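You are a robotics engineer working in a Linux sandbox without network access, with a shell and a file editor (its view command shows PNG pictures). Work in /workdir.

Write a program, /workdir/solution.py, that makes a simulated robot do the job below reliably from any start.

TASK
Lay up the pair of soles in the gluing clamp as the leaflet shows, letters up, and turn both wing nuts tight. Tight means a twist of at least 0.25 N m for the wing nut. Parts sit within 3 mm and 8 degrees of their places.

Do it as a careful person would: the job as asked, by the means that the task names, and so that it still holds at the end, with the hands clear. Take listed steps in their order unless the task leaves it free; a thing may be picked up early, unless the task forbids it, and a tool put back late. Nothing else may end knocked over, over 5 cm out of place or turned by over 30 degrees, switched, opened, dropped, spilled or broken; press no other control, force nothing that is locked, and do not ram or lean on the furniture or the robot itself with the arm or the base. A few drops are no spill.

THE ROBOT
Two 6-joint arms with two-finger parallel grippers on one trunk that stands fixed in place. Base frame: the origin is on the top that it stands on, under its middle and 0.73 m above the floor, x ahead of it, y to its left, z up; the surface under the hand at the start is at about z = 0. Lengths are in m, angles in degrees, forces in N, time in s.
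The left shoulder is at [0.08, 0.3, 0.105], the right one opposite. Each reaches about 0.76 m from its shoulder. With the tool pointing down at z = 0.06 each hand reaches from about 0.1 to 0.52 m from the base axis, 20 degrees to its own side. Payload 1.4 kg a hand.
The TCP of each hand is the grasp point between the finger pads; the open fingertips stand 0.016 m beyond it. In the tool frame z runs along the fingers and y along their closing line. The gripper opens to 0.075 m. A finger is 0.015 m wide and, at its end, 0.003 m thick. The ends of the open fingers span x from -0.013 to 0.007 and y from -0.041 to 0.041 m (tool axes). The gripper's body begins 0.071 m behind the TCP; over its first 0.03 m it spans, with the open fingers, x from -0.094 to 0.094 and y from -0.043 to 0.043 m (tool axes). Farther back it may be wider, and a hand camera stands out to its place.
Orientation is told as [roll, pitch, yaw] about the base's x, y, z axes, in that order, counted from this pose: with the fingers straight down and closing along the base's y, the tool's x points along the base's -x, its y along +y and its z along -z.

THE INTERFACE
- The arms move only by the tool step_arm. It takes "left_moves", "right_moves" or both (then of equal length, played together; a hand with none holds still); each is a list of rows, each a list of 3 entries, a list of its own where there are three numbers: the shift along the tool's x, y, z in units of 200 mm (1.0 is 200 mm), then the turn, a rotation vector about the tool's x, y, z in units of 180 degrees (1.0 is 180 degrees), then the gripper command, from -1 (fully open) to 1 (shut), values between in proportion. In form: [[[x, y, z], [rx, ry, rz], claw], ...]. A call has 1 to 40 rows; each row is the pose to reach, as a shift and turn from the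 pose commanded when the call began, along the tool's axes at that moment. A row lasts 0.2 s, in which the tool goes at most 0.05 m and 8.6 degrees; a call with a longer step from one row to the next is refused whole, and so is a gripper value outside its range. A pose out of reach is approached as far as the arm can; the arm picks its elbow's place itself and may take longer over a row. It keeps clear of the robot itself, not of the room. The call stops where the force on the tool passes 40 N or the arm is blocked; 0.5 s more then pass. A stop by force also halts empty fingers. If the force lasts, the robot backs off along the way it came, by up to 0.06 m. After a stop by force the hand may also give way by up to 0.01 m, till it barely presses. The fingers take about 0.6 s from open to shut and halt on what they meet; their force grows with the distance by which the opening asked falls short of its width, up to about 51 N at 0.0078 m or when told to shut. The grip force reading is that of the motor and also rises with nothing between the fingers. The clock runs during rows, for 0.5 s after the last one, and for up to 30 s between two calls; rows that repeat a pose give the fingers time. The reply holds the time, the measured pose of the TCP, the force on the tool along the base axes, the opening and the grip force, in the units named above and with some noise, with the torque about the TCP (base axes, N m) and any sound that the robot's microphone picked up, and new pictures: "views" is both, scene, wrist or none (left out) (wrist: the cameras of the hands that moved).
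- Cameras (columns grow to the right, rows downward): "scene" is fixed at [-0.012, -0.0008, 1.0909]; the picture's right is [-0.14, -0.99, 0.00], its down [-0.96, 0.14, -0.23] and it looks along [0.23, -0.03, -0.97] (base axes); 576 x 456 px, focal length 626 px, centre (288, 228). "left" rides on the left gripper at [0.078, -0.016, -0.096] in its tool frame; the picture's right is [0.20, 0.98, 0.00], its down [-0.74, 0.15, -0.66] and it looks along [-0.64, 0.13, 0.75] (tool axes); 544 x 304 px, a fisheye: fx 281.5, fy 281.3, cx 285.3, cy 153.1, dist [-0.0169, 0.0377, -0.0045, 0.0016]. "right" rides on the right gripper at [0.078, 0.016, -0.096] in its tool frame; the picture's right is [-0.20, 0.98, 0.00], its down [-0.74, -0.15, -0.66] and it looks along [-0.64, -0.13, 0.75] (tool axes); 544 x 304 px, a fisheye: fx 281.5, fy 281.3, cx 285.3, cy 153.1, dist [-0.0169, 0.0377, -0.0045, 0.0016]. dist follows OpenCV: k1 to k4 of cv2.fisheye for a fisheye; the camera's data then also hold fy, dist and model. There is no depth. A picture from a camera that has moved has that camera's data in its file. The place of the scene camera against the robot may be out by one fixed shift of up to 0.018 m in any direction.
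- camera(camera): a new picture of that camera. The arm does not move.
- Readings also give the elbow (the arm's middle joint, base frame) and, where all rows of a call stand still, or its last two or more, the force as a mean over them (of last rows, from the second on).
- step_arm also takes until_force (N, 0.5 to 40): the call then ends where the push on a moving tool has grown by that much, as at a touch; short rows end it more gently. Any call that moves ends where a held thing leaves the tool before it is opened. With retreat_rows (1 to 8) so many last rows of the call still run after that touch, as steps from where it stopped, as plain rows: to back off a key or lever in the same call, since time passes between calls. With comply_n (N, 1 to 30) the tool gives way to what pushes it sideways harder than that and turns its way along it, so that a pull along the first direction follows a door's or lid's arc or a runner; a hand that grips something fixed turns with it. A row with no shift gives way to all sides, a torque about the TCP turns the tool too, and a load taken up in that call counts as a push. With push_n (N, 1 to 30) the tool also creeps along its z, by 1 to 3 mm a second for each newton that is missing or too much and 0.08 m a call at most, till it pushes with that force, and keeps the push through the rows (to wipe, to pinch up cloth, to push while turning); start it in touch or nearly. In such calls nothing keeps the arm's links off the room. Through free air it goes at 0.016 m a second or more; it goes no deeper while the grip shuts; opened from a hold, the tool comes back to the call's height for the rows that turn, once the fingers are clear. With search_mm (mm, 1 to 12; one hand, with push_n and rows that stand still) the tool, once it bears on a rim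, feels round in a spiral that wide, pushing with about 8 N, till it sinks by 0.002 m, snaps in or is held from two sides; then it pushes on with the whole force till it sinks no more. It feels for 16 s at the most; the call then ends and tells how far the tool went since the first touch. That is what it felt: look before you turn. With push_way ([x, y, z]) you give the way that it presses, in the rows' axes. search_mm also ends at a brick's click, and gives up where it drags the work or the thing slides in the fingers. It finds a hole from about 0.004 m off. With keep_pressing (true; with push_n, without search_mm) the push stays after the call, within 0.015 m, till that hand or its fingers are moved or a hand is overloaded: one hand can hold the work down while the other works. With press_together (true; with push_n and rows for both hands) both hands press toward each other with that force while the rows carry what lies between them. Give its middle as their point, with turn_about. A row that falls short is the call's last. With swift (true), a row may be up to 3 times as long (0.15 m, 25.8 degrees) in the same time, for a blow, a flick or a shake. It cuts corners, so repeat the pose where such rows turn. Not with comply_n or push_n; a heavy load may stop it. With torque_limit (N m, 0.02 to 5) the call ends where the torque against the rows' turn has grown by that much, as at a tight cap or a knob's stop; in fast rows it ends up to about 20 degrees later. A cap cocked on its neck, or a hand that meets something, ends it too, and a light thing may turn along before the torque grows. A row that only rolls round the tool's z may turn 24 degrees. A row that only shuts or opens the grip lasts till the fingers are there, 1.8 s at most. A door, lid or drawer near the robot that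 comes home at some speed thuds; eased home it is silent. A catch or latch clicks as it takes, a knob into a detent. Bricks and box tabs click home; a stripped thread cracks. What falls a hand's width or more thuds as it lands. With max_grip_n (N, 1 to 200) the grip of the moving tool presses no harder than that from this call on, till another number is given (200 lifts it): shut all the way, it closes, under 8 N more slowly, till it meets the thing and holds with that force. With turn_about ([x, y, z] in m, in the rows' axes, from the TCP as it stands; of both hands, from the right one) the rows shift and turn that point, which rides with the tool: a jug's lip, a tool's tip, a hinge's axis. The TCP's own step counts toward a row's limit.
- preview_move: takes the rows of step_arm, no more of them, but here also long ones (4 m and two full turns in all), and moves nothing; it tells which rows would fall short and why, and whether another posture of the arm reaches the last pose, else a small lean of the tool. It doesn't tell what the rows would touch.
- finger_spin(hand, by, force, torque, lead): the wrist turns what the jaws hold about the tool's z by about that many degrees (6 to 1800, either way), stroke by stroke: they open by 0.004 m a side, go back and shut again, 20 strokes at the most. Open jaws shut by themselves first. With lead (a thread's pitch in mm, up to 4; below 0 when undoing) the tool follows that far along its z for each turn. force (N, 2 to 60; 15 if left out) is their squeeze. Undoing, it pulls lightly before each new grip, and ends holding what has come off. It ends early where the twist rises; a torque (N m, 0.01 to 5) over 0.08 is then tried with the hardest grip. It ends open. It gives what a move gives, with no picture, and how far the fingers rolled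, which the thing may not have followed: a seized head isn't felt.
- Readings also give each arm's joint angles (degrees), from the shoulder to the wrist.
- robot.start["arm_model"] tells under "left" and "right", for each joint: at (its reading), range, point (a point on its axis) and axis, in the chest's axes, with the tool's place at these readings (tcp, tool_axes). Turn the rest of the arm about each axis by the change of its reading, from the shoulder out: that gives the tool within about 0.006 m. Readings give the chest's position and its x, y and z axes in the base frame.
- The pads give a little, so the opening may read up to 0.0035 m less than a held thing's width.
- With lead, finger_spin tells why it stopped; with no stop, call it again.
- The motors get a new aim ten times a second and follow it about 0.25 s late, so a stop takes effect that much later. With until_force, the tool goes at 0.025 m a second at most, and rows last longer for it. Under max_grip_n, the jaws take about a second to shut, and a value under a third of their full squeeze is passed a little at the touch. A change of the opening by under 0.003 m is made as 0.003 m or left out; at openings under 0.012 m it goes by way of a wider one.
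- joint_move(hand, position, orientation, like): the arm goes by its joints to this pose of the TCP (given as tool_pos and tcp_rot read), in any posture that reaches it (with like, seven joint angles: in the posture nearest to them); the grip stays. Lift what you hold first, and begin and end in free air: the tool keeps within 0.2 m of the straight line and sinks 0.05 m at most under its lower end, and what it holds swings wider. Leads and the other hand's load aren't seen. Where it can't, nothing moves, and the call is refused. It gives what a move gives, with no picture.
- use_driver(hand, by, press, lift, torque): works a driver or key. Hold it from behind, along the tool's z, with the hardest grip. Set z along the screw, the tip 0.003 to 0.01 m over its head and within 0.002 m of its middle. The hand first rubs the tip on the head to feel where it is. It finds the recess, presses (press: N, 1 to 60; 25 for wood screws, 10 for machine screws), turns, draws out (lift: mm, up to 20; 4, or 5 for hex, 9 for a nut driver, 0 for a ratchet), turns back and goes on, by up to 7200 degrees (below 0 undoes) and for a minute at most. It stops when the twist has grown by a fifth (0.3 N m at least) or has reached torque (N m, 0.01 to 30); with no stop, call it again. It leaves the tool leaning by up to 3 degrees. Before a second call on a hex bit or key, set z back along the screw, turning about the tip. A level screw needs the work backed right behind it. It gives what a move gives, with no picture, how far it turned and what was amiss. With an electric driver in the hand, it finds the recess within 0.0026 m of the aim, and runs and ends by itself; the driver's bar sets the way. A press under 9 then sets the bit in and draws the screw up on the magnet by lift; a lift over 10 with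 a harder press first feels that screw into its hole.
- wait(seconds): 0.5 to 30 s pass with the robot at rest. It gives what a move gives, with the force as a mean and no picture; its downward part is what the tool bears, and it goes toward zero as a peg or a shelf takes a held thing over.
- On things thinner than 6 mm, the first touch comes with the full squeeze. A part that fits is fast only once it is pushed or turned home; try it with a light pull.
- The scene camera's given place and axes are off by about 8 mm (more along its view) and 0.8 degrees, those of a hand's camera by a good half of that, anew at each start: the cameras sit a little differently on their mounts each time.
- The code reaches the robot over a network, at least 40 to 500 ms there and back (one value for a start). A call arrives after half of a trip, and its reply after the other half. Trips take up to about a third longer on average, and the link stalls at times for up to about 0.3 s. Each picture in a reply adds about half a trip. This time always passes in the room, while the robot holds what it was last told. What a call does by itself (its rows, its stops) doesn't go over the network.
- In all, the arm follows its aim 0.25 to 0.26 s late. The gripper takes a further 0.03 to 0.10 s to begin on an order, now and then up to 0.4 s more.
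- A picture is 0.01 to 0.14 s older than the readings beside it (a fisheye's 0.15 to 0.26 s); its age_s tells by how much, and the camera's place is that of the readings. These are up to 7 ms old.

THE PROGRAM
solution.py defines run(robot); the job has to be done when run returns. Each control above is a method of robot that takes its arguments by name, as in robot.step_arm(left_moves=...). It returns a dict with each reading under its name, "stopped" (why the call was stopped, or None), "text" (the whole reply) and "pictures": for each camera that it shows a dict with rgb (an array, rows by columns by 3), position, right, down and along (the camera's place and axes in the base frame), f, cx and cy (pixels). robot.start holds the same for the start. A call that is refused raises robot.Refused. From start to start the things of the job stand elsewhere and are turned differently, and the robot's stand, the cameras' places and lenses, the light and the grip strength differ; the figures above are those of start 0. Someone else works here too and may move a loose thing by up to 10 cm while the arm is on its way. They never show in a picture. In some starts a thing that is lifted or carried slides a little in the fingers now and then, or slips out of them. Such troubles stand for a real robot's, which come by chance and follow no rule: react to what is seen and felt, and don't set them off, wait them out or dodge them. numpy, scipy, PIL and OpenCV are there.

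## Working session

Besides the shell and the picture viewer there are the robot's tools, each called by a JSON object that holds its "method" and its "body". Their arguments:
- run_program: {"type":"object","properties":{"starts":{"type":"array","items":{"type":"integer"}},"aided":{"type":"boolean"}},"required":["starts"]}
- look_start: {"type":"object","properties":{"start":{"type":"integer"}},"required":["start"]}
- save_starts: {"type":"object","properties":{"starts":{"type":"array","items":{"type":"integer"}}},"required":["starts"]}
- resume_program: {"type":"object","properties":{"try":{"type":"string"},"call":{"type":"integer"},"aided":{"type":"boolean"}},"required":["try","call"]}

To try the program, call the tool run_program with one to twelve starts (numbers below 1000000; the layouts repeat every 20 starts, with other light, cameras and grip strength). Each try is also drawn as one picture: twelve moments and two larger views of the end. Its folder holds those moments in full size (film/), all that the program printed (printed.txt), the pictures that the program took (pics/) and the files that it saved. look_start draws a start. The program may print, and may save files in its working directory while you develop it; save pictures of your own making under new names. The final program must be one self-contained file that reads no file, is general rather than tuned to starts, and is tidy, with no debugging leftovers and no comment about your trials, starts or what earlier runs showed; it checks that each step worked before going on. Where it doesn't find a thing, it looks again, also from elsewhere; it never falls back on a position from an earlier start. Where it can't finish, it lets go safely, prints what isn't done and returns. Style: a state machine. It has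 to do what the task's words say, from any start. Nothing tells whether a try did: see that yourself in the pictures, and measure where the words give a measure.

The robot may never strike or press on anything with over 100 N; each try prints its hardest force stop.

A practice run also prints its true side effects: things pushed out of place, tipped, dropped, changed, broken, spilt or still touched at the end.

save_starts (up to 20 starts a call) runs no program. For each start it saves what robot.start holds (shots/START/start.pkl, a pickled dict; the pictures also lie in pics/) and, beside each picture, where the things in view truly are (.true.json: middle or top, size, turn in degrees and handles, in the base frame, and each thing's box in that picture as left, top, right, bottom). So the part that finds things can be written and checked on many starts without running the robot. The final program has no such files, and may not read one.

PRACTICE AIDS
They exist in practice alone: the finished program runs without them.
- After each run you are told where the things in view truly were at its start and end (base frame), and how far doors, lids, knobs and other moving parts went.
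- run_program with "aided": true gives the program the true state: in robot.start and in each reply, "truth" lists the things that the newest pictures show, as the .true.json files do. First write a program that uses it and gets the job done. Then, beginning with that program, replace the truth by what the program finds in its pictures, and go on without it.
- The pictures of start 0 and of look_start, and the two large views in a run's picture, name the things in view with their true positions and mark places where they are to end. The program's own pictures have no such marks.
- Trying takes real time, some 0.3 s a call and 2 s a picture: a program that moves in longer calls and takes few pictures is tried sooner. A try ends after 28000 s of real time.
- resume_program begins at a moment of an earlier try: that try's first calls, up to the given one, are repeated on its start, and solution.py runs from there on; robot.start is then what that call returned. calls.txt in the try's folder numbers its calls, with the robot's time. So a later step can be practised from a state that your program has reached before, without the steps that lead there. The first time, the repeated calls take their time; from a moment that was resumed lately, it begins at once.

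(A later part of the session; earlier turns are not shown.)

```bash
cd /workdir && wc -l src/*.py dev/*.py && cat src/a_shapes.py src/b_arm.py
```

```text
   297 src/a_shapes.py
   146 src/b_arm.py
   351 src/c_vision.py
   172 src/d_find.py
   232 src/e_plan.py
    71 src/f_rig.py
   453 src/g_job.py
    81 dev/ba_bed.py
    73 dev/ba_finger.py
     3 dev/build.py
    31 dev/cam.py
     7 dev/ed.py
    49 dev/kin.py
    18 dev/kin0.py
    14 dev/mont.py
    27 dev/replay.py
    42 dev/rp.py
    31 dev/small.py
    23 dev/small2.py
  1722 dev/sol.py
    21 dev/tfind.py
    16 dev/tfind2.py
    13 dev/tfind3.py
    25 dev/tplan.py
    28 dev/truth.py
    12 dev/viz.py
    37 dev/xl.py
    97 dev/xp.py
  4092 total
"""Lay up a pair of soles in the gluing clamp and tighten both wing nuts.

The hand cameras see everything. Known shapes of the parts are matched to the
pictures, and one Kalman filter keeps the parts' poses together with the
errors of the arms and of the camera mounts. A state machine takes the parts
in the leaflet's order and checks each step before it goes on.
Lengths are in metres and angles in degrees.
"""
import itertools

import cv2
import numpy as np
from scipy.interpolate import CubicSpline
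from scipy.ndimage import gaussian_filter1d
from scipy.spatial.transform import Rotation

MM = 1e-3
RAD = np.pi / 180


# ---------------------------------------------------------------- frames

def turn(axis, degrees):
    """A 4 x 4 turn about axis 0, 1 or 2."""
    i, j = (axis + 1) % 3, (axis + 2) % 3
    pose = np.eye(4)
    pose[i, i] = pose[j, j] = np.cos(degrees * RAD)
    pose[j, i] = np.sin(degrees * RAD)
    pose[i, j] = -pose[j, i]
    return pose


def shift(x=0.0, y=0.0, z=0.0):
    pose = np.eye(4)
    pose[:3, 3] = x, y, z
    return pose


def flat(x, y, z, yaw):
    return shift(x, y, z) @ turn(2, yaw)


def inverse(pose):
    back = np.eye(4)
    back[:3, :3] = pose[:3, :3].T
    back[:3, 3] = -pose[:3, :3].T @ pose[:3, 3]
    return back


def carry(pose, points):
    return np.asarray(points) @ pose[:3, :3].T + pose[:3, 3]


def carry_all(poses, points):
    """The same points in each of many frames."""
    return points @ poses[:, :3, :3].transpose(0, 2, 1) + poses[:, None, :3, 3]


def nudged(pose, step):
    """The pose shifted by step[:3] and turned about its origin by step[3:]."""
    moved = shift(*(pose[:3, 3] + step[:3]))
    moved[:3, :3] = cv2.Rodrigues(np.asarray(step[3:], float) * RAD)[0] @ pose[:3, :3]
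    return moved


def between(start, end):
    """The step with which nudged() takes start to end."""
    spin = Rotation.from_matrix(end[:3, :3] @ start[:3, :3].T).as_rotvec(degrees=True)
    return np.r_[end[:3, 3] - start[:3, 3], spin]


def heading(pose):
    return np.arctan2(pose[1, 0], pose[0, 0]) / RAD


def tilt(pose):
    return np.arccos(np.clip(pose[2, 2], -1, 1)) / RAD


def wrap(degrees, period=360):
    return (degrees + period / 2) % period - period / 2


def dot(first, second):
    return np.einsum("...i,...i->...", first, second)


def length(vectors):
    return np.sqrt(dot(vectors, vectors))


def unit(vectors):
    return vectors / (length(vectors)[..., None] + 1e-12)


def twists(axes, point):
    """World twists of shifts along the axes and of turns about them at a point."""
    columns = np.zeros((6, 6))
    columns[:3, :3] = axes
    columns[:3, 3:] = np.cross(point, axes.T).T * RAD
    columns[3:, 3:] = axes * RAD
    return columns


# ---------------------------------------------------------------- shapes

# Colour of an upward face and how much its brightness varies.
COLOURS = {
    "mat": ((33, 60, 62), 0.18), "table": ((100, 78, 50), 0.22),
    "steel": ((90, 94, 93), 0.2), "metal": ((85, 87, 85), 0.7),
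    "black": ((36, 36, 36), 0.22), "white": ((140, 140, 134), 0.18),
    "pink": ((130, 62, 86), 0.18), "wood": ((118, 90, 53), 0.18),
    "red": ((105, 40, 35), 0.18), "paper": ((130, 130, 125), 0.6),
    "zinc": ((82, 85, 84), 0.35), "mirror": ((38, 58, 60), 0.3),
}

TABLE_Z, BOARD_Z, BATTEN_Z = 0.0, 10 * MM, 17 * MM
BOARD_SIZE = np.array([330, 880]) * MM
PLATE, PIN_TOP, STUD_TOP = 8 * MM, 47 * MM, 78 * MM
STUD_X, SOLE_Y, GROOVE_DEPTH = 42 * MM, 51.8 * MM, 3 * MM
THICKNESS = {"outsole": 8 * MM, "midsole": 10 * MM, "footbed": 8 * MM, "pad": 17 * MM,
             "bar": 10 * MM, "washer": 8 * MM}
FOAM = ("midsole", "footbed")
PINS = np.array([(77, 19.5), (61, 78), (-77, 33.5), (-77, 73.5)]) * MM
LEFT_SOLE = np.array([
    (82.9, -16.1), (82.5, -7.3), (79.3, 1.1), (74.5, 8.6), (68.7, 15.4), (61.9, 21.2),
    (54.2, 25.8), (46.0, 29.3), (37.4, 31.6), (28.6, 33.0), (19.6, 33.3), (10.7, 32.9),
    (1.8, 31.9), (-7.0, 30.6), (-15.9, 29.3), (-24.8, 28.3), (-33.6, 27.3), (-42.6, 26.7),
    (-51.5, 26.4), (-60.4, 25.3), (-68.9, 22.6), (-76.0, 17.3), (-80.8, 9.8), (-82.5, 1.1),
    (-80.4, -7.6), (-75.1, -14.7), (-67.5, -19.4), (-58.9, -21.5), (-50.0, -21.7), (-41.0, -21.0),
    (-32.2, -19.8), (-23.3, -18.9), (-14.4, -18.7), (-5.5, -19.7), (3.2, -21.7), (11.8, -24.3),
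    (20.3, -27.1), (28.8, -29.8), (37.5, -31.9), (46.3, -33.0), (55.3, -33.4), (64.2, -32.6),
    (72.7, -29.9), (79.5, -24.3),
]) * MM
WING = np.array([(7, 1), (16, 4), (24, 12), (24.5, 19), (21, 23), (15, 22.5), (7, 10)]) * MM
HUB_RADIUS, HUB_TOP, LEAD_IN = 8.5 * MM, 11 * MM, 5.2 * MM
BATTEN_X = np.array([-99, -3]) * MM
BATTEN_Y = np.array([-371, -273, -175, 175, 273, 371]) * MM


def sole_outline(side, count=64):
    """Anticlockwise outline with the toe toward +x; side is 1 for left, -1 for right."""
    ring = np.vstack([LEFT_SOLE, LEFT_SOLE[:1]])
    run = np.r_[0, np.cumsum(length(np.diff(ring, axis=0)))]
    points = CubicSpline(run, ring, bc_type="periodic")(np.arange(count) * run[-1] / count)
    return (points * [1, side])[::side]


def circle(radius, middle=(0, 0), count=20):
    angles = np.arange(count) * 2 * np.pi / count
    return np.c_[np.cos(angles), np.sin(angles)] * radius / np.cos(np.pi / count) + middle


def oblong(size, corner=0.5 * MM):
    angles = np.linspace(0, 90, 5 if corner > MM else 2)
    arcs = [np.c_[np.cos((angles + 90 * k) * RAD), np.sin((angles + 90 * k) * RAD)] * corner
            + (np.divide(size, 2) - corner) * signs
            for k, signs in enumerate([(1, 1), (-1, 1), (-1, -1), (1, -1)])]
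    return np.vstack(arcs)


def slab(ring, low, high):
    """The part of an outline between two values of x."""
    kept = []
    for a, b in zip(ring, np.roll(ring, -1, axis=0)):
        if low <= a[0] <= high:
            kept.append(a)
        kept += [a + (b - a) * (x - a[0]) / (b[0] - a[0]) for x in (low, high)
                 if (a[0] - x) * (b[0] - x) < 0]
    return np.array(kept)


def spread(ring, step):
    """Points about `step` apart on a closed outline, with their directions."""
    sides = np.roll(ring, -1, axis=0) - ring
    counts = np.round(length(sides) / step).astype(int)
    counts[(counts == 0) & (length(sides) > 1.2 * MM)] = 1
    points = [a + side * (k + 0.5) / n for a, side, n in zip(ring, sides, counts) for k in range(n)]
    return np.array(points), np.repeat(unit(sides), counts, axis=0)


class Prism:
    """An outline, with holes running clockwise, drawn out along z."""

    def __init__(self, rings, low, high, colour, place=None, step=5 * MM):
        self.rings, self.low, self.high, self.colour = rings, low, high, colour
        self.place = np.eye(4) if place is None else place
        self.corners = np.vstack(rings)
        self.sides = np.vstack([np.roll(r, -1, axis=0) - r for r in rings])
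        self.before = np.vstack([r - np.roll(r, 1, axis=0) for r in rings])
        self.points, self.ways = map(np.vstack, zip(*(spread(r, step) for r in rings)))
        self.box = np.array([[*self.corners.min(0), low], [*self.corners.max(0), high]])

    def edges(self, eye):
        """Points and directions of the edges that may show from the eye."""
        def facing(points, ways):
            return ways[:, 1] * (eye[0] - points[:, 0]) > ways[:, 0] * (eye[1] - points[:, 1])

        walls = facing(self.points, self.ways)
        points, ways = [], []
        faces = [(self.high, walls | (eye[2] > self.high)), (self.low, walls | (eye[2] < self.low))]
        for z, shown in faces[:1 + (self.high - self.low > MM)]:
            points.append(np.c_[self.points[shown], np.full(shown.sum(), z)])
            ways.append(np.c_[self.ways[shown], np.zeros(shown.sum())])
        rims = self.corners[facing(self.corners, self.sides) != facing(self.corners, self.before)]
        for z in np.arange(self.low + 3 * MM, self.high - 2 * MM, 4 * MM):
            points.append(np.c_[rims, np.full(len(rims), z)])
            ways.append(np.tile([0, 0, 1.0], (len(rims), 1)))
        return np.vstack(points), np.vstack(ways)

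    def hit(self, eye, rays):
        """Indices of the rays that meet the prism, their range, and whether on a wall."""
        low, high = (self.box - eye)[..., None] / np.where(np.abs(rays) < 1e-9, 1e-9, rays).T.copy()
        enter, leave = np.minimum(low, high), np.maximum(low, high)
        near = np.flatnonzero(np.maximum(enter.max(0), 0) < leave.min(0))
        if not len(near):
            return near, np.zeros(0), np.zeros(0, bool)
        rays, enter, leave = rays[near], enter[2, near, None], leave[2, near, None]
        offset = self.corners - eye[:2]
        cross = rays[:, :1] * self.sides[:, 1] - rays[:, 1:2] * self.sides[:, 0] + 1e-15
        share = (offset[:, 0] * rays[:, 1:2] - offset[:, 1] * rays[:, :1]) / cross
        reach = (offset[:, 0] * self.sides[:, 1] - offset[:, 1] * self.sides[:, 0]) / cross
        reach = np.where((share >= 0) & (share < 1), reach, np.inf)
        on_face = (reach < enter).sum(1) % 2 == 1
        walls = np.where((reach >= np.maximum(enter, 0)) & (reach < leave), reach, np.inf)
        return near, np.where(on_face, enter[:, 0], walls.min(1, initial=np.inf)), ~on_face

    def samples(self, step):
        """Points on both faces, about `step` apart."""
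        rim = spread(self.rings[0], step)[0] if len(self.rings[0]) < 20 else self.rings[0]
        inner = np.vstack([rim.mean(0) + scale * (rim - rim.mean(0)) for scale in (1, 0.75, 0.45)])
        return np.vstack([np.c_[inner, np.full(len(inner), self.low)], np.c_[rim, np.full(len(rim), self.high)]])


def build(kind, side, squash=1.0):
    """The prisms of a thing, whose origin is the middle of its underside; foam narrows in a grip."""
    if kind == "board":
        return [Prism([oblong(BOARD_SIZE - 10 * MM)], BOARD_Z - 0.01 * MM, BOARD_Z, "mat", step=12 * MM),
                Prism([oblong(BOARD_SIZE)], 0, BOARD_Z - 0.01 * MM, "table", step=1)] + [
            Prism([oblong((8 * MM, 44 * MM)) + (x, y)], BOARD_Z, BATTEN_Z, "wood")
            for x in BATTEN_X for y in BATTEN_Y]
    if kind == "bed":
        pins = [Prism([circle(3 * MM, pin * [1, y], 12)], PLATE, PIN_TOP - 3 * MM, "metal")
                for pin in PINS for y in (1, -1)]
        studs = [Prism([circle(4 * MM, (x, 0), 16)], PLATE, STUD_TOP - 0.5 * MM, "metal")
                 for x in (STUD_X, -STUD_X)]
        return [Prism([oblong((0.2, 0.2), 8 * MM)], 0, PLATE, "steel", step=4 * MM)] + pins + studs
    if kind == "nut":
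        hub = Prism([circle(HUB_RADIUS), circle(4 * MM, count=12)[::-1]], 0, HUB_TOP, "zinc", step=2 * MM)
        return [hub] + [Prism([WING], -1.7 * MM, 1.7 * MM, "zinc", place=turn(2, yaw) @ turn(0, 90),
                              step=2 * MM) for yaw in (0, 180)]
    high = THICKNESS[kind]
    hole = circle(4.5 * MM, count=16)[::-1]
    if kind == "washer":
        return [Prism([circle(11 * MM, count=32), hole], 0, high, "white", step=2 * MM)]
    if kind == "bar":
        return [Prism([oblong((169.4 * MM, 19.9 * MM)), hole], 0, high, "red", step=3 * MM)]
    ring = sole_outline(side) * [1, squash]
    if kind == "pad":
        inner, outer = STUD_X - 10.5 * MM, STUD_X + 10.5 * MM
        return [Prism([ring], 0, high - GROOVE_DEPTH, "wood")] + [
            Prism([slab(ring, *span)], high - GROOVE_DEPTH, high, "wood")
            for span in ((-1, -outer), (-inner, inner), (outer, 1))]
    return [Prism([ring], 0, high, {"outsole": "black", "midsole": "white", "footbed": "pink"}[kind])]


def resting(kind):
    """The ways in which a thing may lie on a level surface."""
    lying = shift(z=HUB_RADIUS) @ turn(0, 90) @ shift(z=-HUB_TOP)
    return [np.eye(4)] + [lying @ turn(2, roll) for roll in (0, -14, 14) if kind == "nut"]


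class Body:
    """A thing with a pose in the frame of its parent: the room, the bed or a hand."""

    def __init__(self, name, kind, side=0):
        self.name, self.kind, self.side = name, kind, side
        self.prisms = build(kind, side)
        self.points = np.vstack([carry(prism.place, prism.samples(6 * MM)) for prism in self.prisms])
        self.parent = self.local = self.slot = None

    @property
    def pose(self):
        return self.local if self.parent is None else self.parent.pose @ self.local

    def motion(self, size):
        """The body's world twist for each entry of the filter's state."""
        columns = np.zeros((6, size)) if self.parent is None else self.parent.motion(size)
        axes = np.eye(3) if self.parent is None else self.parent.pose[:3, :3]
        columns[:, self.slot] = twists(axes, self.pose[:3, 3])
        return columns

    def solids(self, pose=None):
        pose = self.pose if pose is None else pose
        return [(prism, pose @ prism.place) for prism in self.prisms]


# ---------------------------------------------------------------- arms

JOINT_LOW = np.array([-148, -88, 2, -88, 2, -118.0])
JOINT_HIGH = np.array([173, 118, 175, 88, 178, 118.0])
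UPPER_ARM, FOREARM, WRIST_DROP = 0.264, np.array([0.245, 0, 0.06]), 0.074
WRIST_TO_TCP = np.array([0.044, 0, 0.1663])
DOWN = turn(1, 180)
FULL_OPENING, TIP = 75 * MM, 16 * MM
# One finger's rim in the tool frame, y counted from its gripping face.
FINGER = np.array([(-62.4, 3, -49), (-5.8, 0, 14), (5.4, 0, 16), (6.5, 2.5, 16), (7.2, 7.2, -12.5),
                   (7.2, 25.7, -57), (8, 25.7, -66), (-64, 33, -60)]) * MM
FINGER_PIECES = ([0, 1, 2, 3, 4], [0, 4, 5, 6, 7])
# A hand's entries in the filter: joint offsets, sag under weight, camera mount, joint play.
OFFSETS, SAG, MOUNT, PLAY = slice(0, 6), slice(6, 9), slice(9, 15), slice(15, 21)
PLAY_SIGMA = np.array([0.2, 0.2, 0.25, 0.2, 0.2, 0.2])
HAND_SIGMA = np.r_[[2.0] * 6, [0.2] * 3, [4 * MM] * 3, [0.35] * 3, PLAY_SIGMA]


def tool_at(point, yaw, pitch=0.0, roll=0.0):
    return shift(*point) @ turn(2, yaw) @ turn(1, pitch) @ turn(0, roll) @ DOWN


class Arm:
    """Kinematics of one arm; side is 1 for the left and -1 for the right."""

    def __init__(self, side):
        self.side = side
        self.base = np.array([0.06, 0.3 * side, 0.105])

    def chain(self, joints):
        """The tool's pose and the point and axis of each joint."""
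        links = [(self.base, 2, -self.side, 0), ((0.02, 0, 0), 1, 1, 0), ((0, 0, UPPER_ARM), 1, 1, 90),
                 (FOREARM, 1, 1, 90), ((0, 0, -WRIST_DROP), 0, self.side, 90), ((0, 0, 0), 2, self.side, 0)]
        pose, points, axes = np.eye(4), [], []
        for angle, (offset, axis, sense, zero) in zip(joints, links):
            pose = pose @ shift(*offset) @ turn(axis, sense * (angle - zero))
            points.append(pose[:3, 3])
            axes.append(sense * pose[:3, axis])
        return pose @ DOWN @ shift(*WRIST_TO_TCP), np.array(points), np.array(axes)

    def posture(self, poses):
        """The wrist's place, and the tool's pitch, roll and spin against the arm's plane."""
        wrist = poses[..., :3, 3] - poses[..., :3, :3] @ WRIST_TO_TCP - self.base
        out = unit(wrist[..., :2])[..., None]
        axes = poses[..., :3, :3] * np.diag(DOWN)[:3]
        ahead = out[..., 0, :] * axes[..., 0, :] + out[..., 1, :] * axes[..., 1, :]
        aside = out[..., 0, :] * axes[..., 1, :] - out[..., 1, :] * axes[..., 0, :]
        angles = [np.arctan2(ahead[..., 2], axes[..., 2, 2]), np.arcsin(np.clip(-aside[..., 2], -1, 1)),
                  np.arctan2(aside[..., 0], aside[..., 1])]
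        return np.concatenate([wrist, np.stack(angles, axis=-1) / RAD], axis=-1)

    def posed(self, posture):
        """The tool's pose in a posture."""
        bearing = np.arctan2(posture[1], posture[0]) / RAD
        return (flat(*(self.base + posture[:3]), bearing) @ turn(1, posture[3]) @ turn(0, posture[4])
                @ turn(2, posture[5]) @ DOWN @ shift(*WRIST_TO_TCP))

    def solve(self, poses):
        """Joint angles for tool poses; too far a pose gives a stretched elbow past its limit."""
        x, y, z, pitch, roll, spin = np.moveaxis(self.posture(poses), -1, 0)
        out = np.hypot(x, y) - 0.02 + WRIST_DROP * np.sin(pitch * RAD)
        up = z + WRIST_DROP * np.cos(pitch * RAD)
        span, fore = np.hypot(out, up), length(FOREARM)
        rise = np.arccos(np.clip((UPPER_ARM ** 2 + span ** 2 - fore ** 2) / (2 * UPPER_ARM * span), -1, 1))
        bend = np.arccos(np.clip((span ** 2 - UPPER_ARM ** 2 - fore ** 2) / (2 * UPPER_ARM * fore), -1, 1))
        shoulder = (np.arctan2(out, up) - rise) / RAD
        elbow = (bend + np.arctan2(FOREARM[2], FOREARM[0])) / RAD
        wrist = pitch - shoulder - elbow + 180
        elbow = np.where(span > UPPER_ARM + fore - 8 * MM, -100 * span, elbow)
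        return np.stack([-self.side * np.arctan2(y, x) / RAD, shoulder, elbow, wrist,
                         90 + self.side * roll, self.side * spin], axis=-1)

    def loads(self, joints):
        """Rough torque of the arm's own weight at each joint, sorted by the SAG entries."""
        pose, points, axes = self.chain(joints)
        masses = [(1.2, (points[1] + points[2]) / 2, 2), (1.0, (points[2] + points[3]) / 2, 3),
                  (0.6, points[3], 4), (1.1, carry(pose, (-0.044, 0, -0.125)), 6)]
        table = np.zeros((6, 3))
        for joint, column in ((1, 0), (2, 1), (3, 2), (4, 2)):
            lever = sum(mass * (point - points[joint]) for mass, point, carriers in masses if joint < carriers)
            table[joint, column] = 9.8 * (lever[0] * axes[joint][1] - lever[1] * axes[joint][0])
        return table


class Hand(Arm):
    """An arm with its estimated errors, which turn readings into true poses and back."""

    def __init__(self, side, start):
        super().__init__(side)
        self.name = "left" if side > 0 else "right"
        self.errors = np.zeros(len(HAND_SIGMA))
        self.slot = self.held = self.gain = None
        self.read(start)
        self.aim, self.claw = self.reading, self.width
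        picture = start["pictures"][self.name]
        camera = shift(*picture["position"])
        camera[:3, :3] = Rotation.from_matrix(np.c_[picture["right"], picture["down"], picture["along"]]).as_matrix()
        self.mount = inverse(self.reading) @ camera

    def read(self, reply):
        self.reading = self.chain(np.delete(reply[self.name + "_joint angles"], 2))[0]
        self.reading[:3, 3] = reply[self.name + "_tool_pos"]
        self.joints = self.solve(self.reading)
        self.width = reply[self.name + "_width"]
        self.force = np.array(reply.get(self.name + "_mean force", reply[self.name + "_contact_force"]))
        self.torque = np.array(reply[self.name + "_torque"])

    def error_at(self, joints):
        return self.errors[OFFSETS] + self.loads(joints) @ self.errors[SAG] + self.errors[PLAY]

    def pose_at(self, joints):
        return self.chain(joints + self.error_at(joints))[0]

    @property
    def pose(self):
        return self.pose_at(self.joints)

    def camera_at(self, joints):
        return self.pose_at(joints) @ nudged(self.mount, self.errors[MOUNT])

    def joints_for(self, pose):
        """The readings at which the tool truly has this pose."""
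        joints = self.solve(pose)
        return joints - self.error_at(joints - self.errors[OFFSETS])

    def room(self, poses):
        """Degrees left to the nearest joint limit at true poses."""
        joints = self.solve(poses) - self.errors[OFFSETS]
        return np.minimum(joints - JOINT_LOW, JOINT_HIGH - joints).min(-1)

    def motion(self, size):
        """The tool's world twist for each entry of the filter's state."""
        _, points, axes = self.chain(self.joints + self.error_at(self.joints))
        screws = np.vstack([np.cross(points, axes).T, axes.T]) * RAD
        columns = np.zeros((6, size))
        own = columns[:, self.slot]
        own[:, OFFSETS] = own[:, PLAY] = screws
        own[:, SAG] = screws @ self.loads(self.joints)
        return columns

    def camera_motion(self, size):
        columns = self.motion(size)
        columns[:, self.slot][:, MOUNT] = twists(self.pose[:3, :3], self.camera_at(self.joints)[:3, 3])
        return columns
```

```bash
cd /workdir && cat src/c_vision.py
```

```text
# ---------------------------------------------------------------- pictures

class View:
    """One picture of a hand camera, with the readings that go with it."""

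    def __init__(self, hand, picture):
        self.hand, self.joints, self.width = hand, hand.joints, hand.width
        self.focal = np.array([picture["f"], picture["fy"]])
        self.centre = np.array([picture["cx"], picture["cy"]])
        self.bend = np.r_[picture["dist"][::-1], 1]
        self.raw = cv2.GaussianBlur(picture["rgb"].astype(np.float32), (0, 0), 0.6)
        self.size = np.array(self.raw.shape[1::-1])
        self.anchor = self.local = self.edges = None
        if hand.gain is None:
            self.balance()

    def balance(self):
        """Take the camera's brightness and colour cast from the teal mat."""
        red, green, blue = self.raw.transpose(2, 0, 1)
        teal = (green > 1.4 * red) & (blue > 1.3 * red) & (green > 20)
        if teal.sum() > 10000:
            self.hand.gain = np.float32(np.median(self.raw[teal], axis=0) / COLOURS["mat"][0])

    @property
    def image(self):
        return self.raw if self.hand.gain is None else self.raw / self.hand.gain

    @property
    def camera(self):
        return self.hand.camera_at(self.joints) if self.anchor is None else self.anchor.pose @ self.local

    def motion(self, size):
        return self.hand.camera_motion(size) if self.anchor is None else self.anchor.motion(size)

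    def fix(self, anchor):
        """Tie the camera's present pose to a body, for use after the hand has moved on."""
        self.anchor, self.local = anchor, inverse(anchor.pose) @ self.camera

    def project(self, camera, points):
        local = (points - camera[:3, 3]) @ camera[:3, :3]
        across = length(local[..., :2]) + 1e-12
        angle = np.arctan2(across, local[..., 2])
        radius = angle * np.polyval(self.bend, np.minimum(angle ** 2, 2.2))
        return local[..., :2] * (radius / across)[..., None] * self.focal + self.centre

    def rays(self, camera, pixels):
        plane = (pixels - self.centre) / self.focal
        radius = angle = length(plane) + 1e-12
        for _ in range(5):
            angle = radius / np.polyval(self.bend, angle ** 2)
        return np.c_[plane * (np.sin(angle) / radius)[:, None], np.cos(angle)] @ camera[:3, :3].T

    def fingers(self):
        """The rims of both fingers in the tool frame."""
        return [(FINGER + [0, self.width / 2, 0]) * [1, y, 1] for y in (1, -1)]

    def clear(self, margin=4):
        """A mask of the pixels that the gripper leaves free."""
        camera = nudged(self.hand.mount, self.hand.errors[MOUNT])
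        hidden = np.zeros(self.size[::-1], np.uint8)
        for rim in self.fingers():
            for piece in (rim[corners] for corners in FINGER_PIECES):
                chords = np.vstack([np.linspace(a, b, 6) for a, b in itertools.combinations(piece, 2)])
                cv2.fillConvexPoly(hidden, cv2.convexHull(np.int32(np.round(self.project(camera, chords)))), 1)
        hidden[int(0.85 * self.size[1]):] = 1
        hidden = cv2.dilate(hidden, cv2.getStructuringElement(cv2.MORPH_ELLIPSE, (2 * margin + 1,) * 2))
        return np.pad(1 - hidden[3:-3, 3:-3], 3).astype(np.float32)


def pick_up(image, pixels):
    """The image's values at sub-pixel places; nought outside it."""
    places = np.float32(pixels).reshape(len(pixels), -1, 2)
    values = cv2.remap(image, places, None, cv2.INTER_LINEAR)
    return values.reshape(pixels.shape[:-1] + image.shape[2:])


def misfit(pixels, colour, variation):
    """Squared distance of pixels from a colour that may be lit or shaded."""
    scale = np.maximum(dot(pixels, colour) / dot(colour, colour), 0.02)
    tint = length(pixels - scale[..., None] * colour) / (2.5 + 0.06 * length(pixels))
    light = np.log(scale) / variation
    return tint ** 2 + np.where(light < 0, 0.6 * light, light) ** 2


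def cast(solids, eye, rays):
    """For each ray: the first solid that it meets (-1 for the table), whether on a wall, and the range."""
    ranges = np.where(rays[:, 2] < -0.05, (TABLE_Z - eye[2]) / np.minimum(rays[:, 2], -0.05), 9.0)
    found, walls = np.full(len(rays), -1), np.zeros(len(rays), bool)
    for index, (prism, pose) in enumerate(solids):
        near, reach, wall = prism.hit(carry(inverse(pose), eye), rays @ pose[:3, :3])
        first = reach < ranges[near]
        near = near[first]
        ranges[near], found[near], walls[near] = reach[first], index, wall[first]
    return found, walls, ranges


def face_colours(solids):
    """Colour and variation of the faces (even rows) and walls (odd rows); the table comes last."""
    looks = []
    for prism, pose in solids:
        if prism.colour == "zinc":
            looks += [COLOURS["zinc"], COLOURS["mirror"]][::1 if abs(pose[2, 2]) > 0.7 else -1]
        else:
            colour, variation = COLOURS[prism.colour]
            looks += [(colour, variation), (np.multiply(colour, 0.6), variation + 0.15)]
    colours, variation = zip(*looks, COLOURS["table"], COLOURS["table"])
    return np.array(colours, float), np.array(variation)


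class Edges:
    """Model edges that show in a view, and how well the picture fits across each of them."""

    STEP = 0.5

    def __init__(self, view, camera, points, ways):
        self.view, self.camera, self.points = view, camera, points
        self.pixels = view.project(camera, points)
        self.along = unit(view.project(camera, points + 1e-4 * ways) - self.pixels)
        self.across = self.along[:, ::-1] * [1, -1]
        self.owner = np.zeros(len(points), int)
        self.line = np.zeros(len(points), bool)

    def keep(self, mask):
        for name, value in vars(self).items():
            if name not in ("view", "camera"):
                setattr(self, name, value[mask])

    def gradient(self):
        """Pixels that each edge moves across itself for a world twist of its point."""
        slope = np.stack([((self.view.project(self.camera, self.points + 1e-5 * axis) - self.pixels)
                           * self.across).sum(1) for axis in np.eye(3)], axis=1) / 1e-5
        return np.c_[slope, np.cross(self.points, slope)]

    def profiles(self, reach):
        offsets = np.arange(-reach - 2.5, reach + 2.6, self.STEP)
        middle = self.pixels[:, None] + offsets[:, None] * self.across[:, None]
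        image = self.view.image
        return sum(pick_up(image, middle + k * self.along[:, None]) for k in (-1.5, 0, 1.5)) / 3

    def match(self, reach):
        """Score each offset within reach (pixels) and mark the peaks."""
        def at(pixels):
            first = int(round((pixels + 2.5) / self.STEP))
            return profile[:, first:first + count]

        profile, count = self.profiles(reach), int(round(2 * reach / self.STEP)) + 1
        self.offsets = np.linspace(-reach, reach, count)
        strength = ((at(1) + at(1.5) - at(-1) - at(-1.5)) * self.contrast[:, None]).sum(2) / 2
        for side, colour, variation in zip((-2.5, 2.5), self.colours.transpose(1, 0, 2), self.variation.T):
            fit = np.exp(-misfit(at(side), colour[:, None], variation[:, None]) / 12)
            likeness = fit if side < 0 else (0.35 + 0.65 * likeness) * (0.35 + 0.65 * fit)
        before, middle, after = (at(k)[self.line].mean(2) for k in (-2.5, 0, 2.5))
        strength[self.line] = (middle - (before + after) / 2) / 22
        likeness[self.line] *= np.abs(before - after) < 22 * strength[self.line]
        curve = np.pad(strength, ((0, 0), (1, 1)), constant_values=9)
        left, right = curve[:, :-2] - strength, curve[:, 2:] - strength
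        self.score = np.clip(strength / 0.6, 0, 1) * likeness
        self.score *= (left < 0) & (right <= 0) & (self.score > 0.22)
        self.peaks = self.offsets + self.STEP * np.clip((left - right) / (2 * (left + right) - 1e-9), -1, 1)

    def nearest(self, guess, sigma):
        """The likeliest peak near each guessed offset, and its weight."""
        weights = self.score / (1 + ((self.peaks - guess[:, None]) / sigma) ** 2) ** 2
        rows, best = np.arange(len(guess)), weights.argmax(1)
        return self.peaks[rows, best], weights[rows, best]


def body_edges(view, bodies, others):
    """The clean edges of the bodies: unhidden, and between two faces that look different."""
    camera = view.camera
    eye = camera[:3, 3]
    solids, parts = [], []
    for owner, body in enumerate(bodies):
        first = len(solids)
        for prism, pose in body.solids():
            points, ways = prism.edges(carry(inverse(pose), eye))
            parts.append((carry(pose, points), ways @ pose[:3, :3].T, [(owner, len(solids), 0)] * len(points)))
            solids.append((prism, pose))
        for side in (1, -1) if body.kind == "bed" else ():
            points, ways = spread(sole_outline(side) + [0, side * SOLE_Y], 5 * MM)
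            pose = solids[first][1]
            parts.append((carry(pose, np.c_[points, np.full(len(points), PLATE)]), ways @ pose[:3, :2].T,
                          [(owner, first, 1)] * len(points)))
    solids += others
    edges = Edges(view, camera, np.vstack([p[0] for p in parts]), np.vstack([p[1] for p in parts]))
    edges.owner, edges.solid, line = np.array([tag for p in parts for tag in p[2]]).T
    edges.line = line > 0
    edges.keep((pick_up(view.clear(), edges.pixels) > 0.99) & (length(edges.points - eye) < 0.45))

    probes = edges.pixels[:, None] + np.array([-2.4, -0.7, 0.7, 2.4])[:, None] * edges.across[:, None]
    found, walls, ranges = (a.reshape(-1, 4) for a in cast(solids, eye, view.rays(camera, probes.reshape(-1, 2))))
    faces = 2 * found + walls
    colours, variation = face_colours(solids)
    edges.colours, edges.variation = colours[faces[:, 1:3]], variation[faces[:, 1:3]]
    own = (found[:, 1:3] == edges.solid[:, None]) & (ranges[:, 1:3] > length(edges.points - eye)[:, None] - 8 * MM)
    clean = (faces[:, 0] == faces[:, 1]) & (faces[:, 2] == faces[:, 3]) & own.any(1)

    shades = edges.colours * edges.variation[..., None]
    noise = 2.5 + 0.03 * length(edges.colours).sum(1)
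    scatter = np.einsum("nsi,nsj->nij", shades, shades) + noise[:, None, None] ** 2 * np.eye(3)
    step = edges.colours[:, 1] - edges.colours[:, 0]
    way = np.linalg.solve(scatter, step[..., None])[..., 0]
    distinct = (way * step).sum(1)
    edges.contrast = way / (distinct[:, None] + 1e-9)
    edges.keep(clean & np.where(edges.line, own.all(1), distinct > 1.2))
    return edges


def finger_edges(view):
    """The outlines of the open fingers, dark against whatever lies behind them."""
    pose, points, ways = view.hand.pose, [], []
    for rim, sense in zip(view.fingers(), (1, -1)):
        for corner, count in ((0, 14), (1, 3), (2, 1), (3, 7), (4, 12)):
            points.append(np.linspace(rim[corner], rim[corner + 1], count + 2)[1:-1])
            ways.append(np.tile(sense * unit(rim[corner + 1] - rim[corner]), (count, 1)))
    edges = Edges(view, view.camera, carry(pose, np.vstack(points)), np.vstack(ways) @ pose[:3, :3].T)
    count = len(edges.points)
    edges.colours = np.tile(np.array([COLOURS["black"][0], COLOURS["steel"][0]], float), (count, 1, 1))
    edges.variation = np.tile([0.5, 2.0], (count, 1))
    edges.contrast = np.full((count, 3), 1 / 90)
    return edges


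# ---------------------------------------------------------------- the filter

def doubt(across, up, lean, yaw):
    """Standard deviations of a pose, from millimetres and degrees."""
    return np.array([across * MM, across * MM, up * MM, lean, lean, yaw])


class Filter:
    """Errors of both hands and poses of all bodies, with their joint covariance."""

    def __init__(self, hands, bodies):
        self.hands, self.bodies, self.size = hands, bodies, 0
        for member, size in [(hand, len(HAND_SIGMA)) for hand in hands] + [(body, 6) for body in bodies]:
            member.slot = slice(self.size, self.size + size)
            self.size += size
        self.covariance = np.zeros((self.size, self.size))
        self.random = np.random.default_rng(0)
        self.furniture = []
        for hand in hands:
            self.forget(hand, HAND_SIGMA)

    def forget(self, member, sigmas):
        self.covariance[member.slot] = self.covariance[:, member.slot] = 0
        self.loosen(member, sigmas)

    def loosen(self, member, sigmas):
        self.covariance[member.slot, member.slot] += np.diag(np.square(sigmas))

    def put(self, body, parent, pose, sigmas):
        """Believe that a body has this world pose and rides with the parent."""
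        body.parent = parent
        body.local = pose if parent is None else inverse(parent.pose) @ pose
        self.forget(body, sigmas)

    def travelled(self, hand, degrees):
        """What is known of a joint's play fades as the joint moves."""
        play = np.arange(self.size)[hand.slot][PLAY]
        kept = 0.9 * np.exp(-np.abs(degrees) / 15)
        hand.errors[PLAY] *= kept
        self.covariance[play] *= kept[:, None]
        self.covariance[:, play] *= kept
        self.covariance[play, play] += (1 - kept ** 2) * PLAY_SIGMA ** 2

    def state(self):
        return ([hand.errors.copy() for hand in self.hands], [body.local for body in self.bodies],
                self.covariance.copy())

    def restore(self, state, change=None):
        change = np.zeros(self.size) if change is None else change
        for hand, errors in zip(self.hands, state[0]):
            hand.errors = errors + change[hand.slot]
        for body, local in zip(self.bodies, state[1]):
            body.local = None if local is None else nudged(local, change[body.slot])
        self.covariance = state[2].copy()

    def solids(self, without=()):
        return self.furniture + [solid for body in self.bodies if body.local is not None
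                                 and body not in without for solid in body.solids()]

    def suggest(self, view, body, pose):
        """Take in a rough sighting: the view seems to show the body at this pose."""
        twist = twists(np.eye(3), pose[:3, 3])
        rows = np.linalg.solve(twist, body.motion(self.size) - view.motion(self.size))
        sight = np.r_[unit(pose[:3, 3] - view.camera[:3, 3]) * 20 * MM, 0, 0, 0]
        noise = np.diag(doubt(4, 4, 6, 2) ** 2) + np.outer(sight, sight)
        gain = np.linalg.solve(rows @ self.covariance @ rows.T + noise, rows @ self.covariance).T
        self.restore(self.state(), gain @ between(body.pose, pose))
        self.covariance -= gain @ rows @ self.covariance

    def observe(self, view, bodies, needed=0.5):
        """Fit the bodies to the newest view; the first of them leads the wide search.

        Returns the share of the edges that fit. Below `needed` nothing is changed.
        """
        return self.fit(view, bodies, lambda: body_edges(view, bodies, self.solids(bodies)), needed)

    def observe_fingers(self, view):
        return self.fit(view, [view.hand], lambda: finger_edges(view), 0.5)

    def fit(self, view, members, find_edges, needed):
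        start, change, spreads = self.state(), np.zeros(self.size), self.covariance
        for stage in range(3):
            edges = find_edges()
            if len(edges.points) < 10:
                self.restore(start)
                return 0.0
            slope = edges.gradient()
            motions = np.array([m.motion(self.size) for m in members]) - view.motion(self.size)
            rows = np.einsum("ni,nij->nj", slope, motions[edges.owner])
            origin, reach = change, 3
            if stage == 0:
                reach = int(np.clip(3 * np.percentile(((rows @ spreads) * rows).sum(1), 80) ** 0.5 + 2, 4, 22))
            edges.match(reach if stage != 1 else 4)
            if reach > 4:
                lead = motions[0] @ spreads @ motions[0].T + 1e-14 * np.eye(6)
                change = spreads @ motions[0].T @ np.linalg.solve(lead, self.search(edges, slope, lead))
            counts = np.bincount(edges.owner)[edges.owner]
            for sigma in (3, 2, 1.5, 1) if stage == 0 else (1.5, 1, 1):
                offsets, weights = edges.nearest(rows @ (change - origin), sigma)
                weighted = rows.T * weights / (0.4 ** 2 * (1 + counts / 30))
                gain = np.linalg.solve(np.eye(self.size) + spreads @ weighted @ rows, spreads)
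                change = gain @ weighted @ (offsets + rows @ origin)
            self.restore(start, change)
        guess = rows @ (change - origin)
        offsets, weights = edges.nearest(guess, 1)
        edges.fits = (weights > 0) & (np.abs(offsets - guess) < 1)
        view.edges = edges
        if edges.fits.mean() < needed:
            self.restore(start)
        else:
            self.covariance = (gain + gain.T) / 2
        return edges.fits.mean()

    def search(self, edges, slope, covariance):
        """The likely twist that lays most edges on peaks, by shrinking random draws."""
        best, root, rows = np.zeros(6), np.linalg.cholesky(covariance), np.arange(len(slope))[:, None]
        scale = 1.0
        for blur in (2.5, 2.0, 1.5, 1.0, 1.0):
            smooth = gaussian_filter1d(edges.score, blur / edges.STEP, axis=1, mode="constant") * blur
            smooth = np.pad(np.minimum(smooth, 0.25), ((0, 0), (1, 1)))
            draws = best[:, None] + scale * self.random.standard_normal((6, 2500 if scale == 1 else 700))
            draws[:, 0] = best
            cells = np.round((slope @ root @ draws - edges.offsets[0]) / edges.STEP).astype(int) + 1
            scores = smooth[rows, np.clip(cells, 0, smooth.shape[1] - 1)].mean(0) - 0.001 * (draws ** 2).sum(0)
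            best, scale = draws[:, scores.argmax()], scale * 0.55
        return root @ best
```

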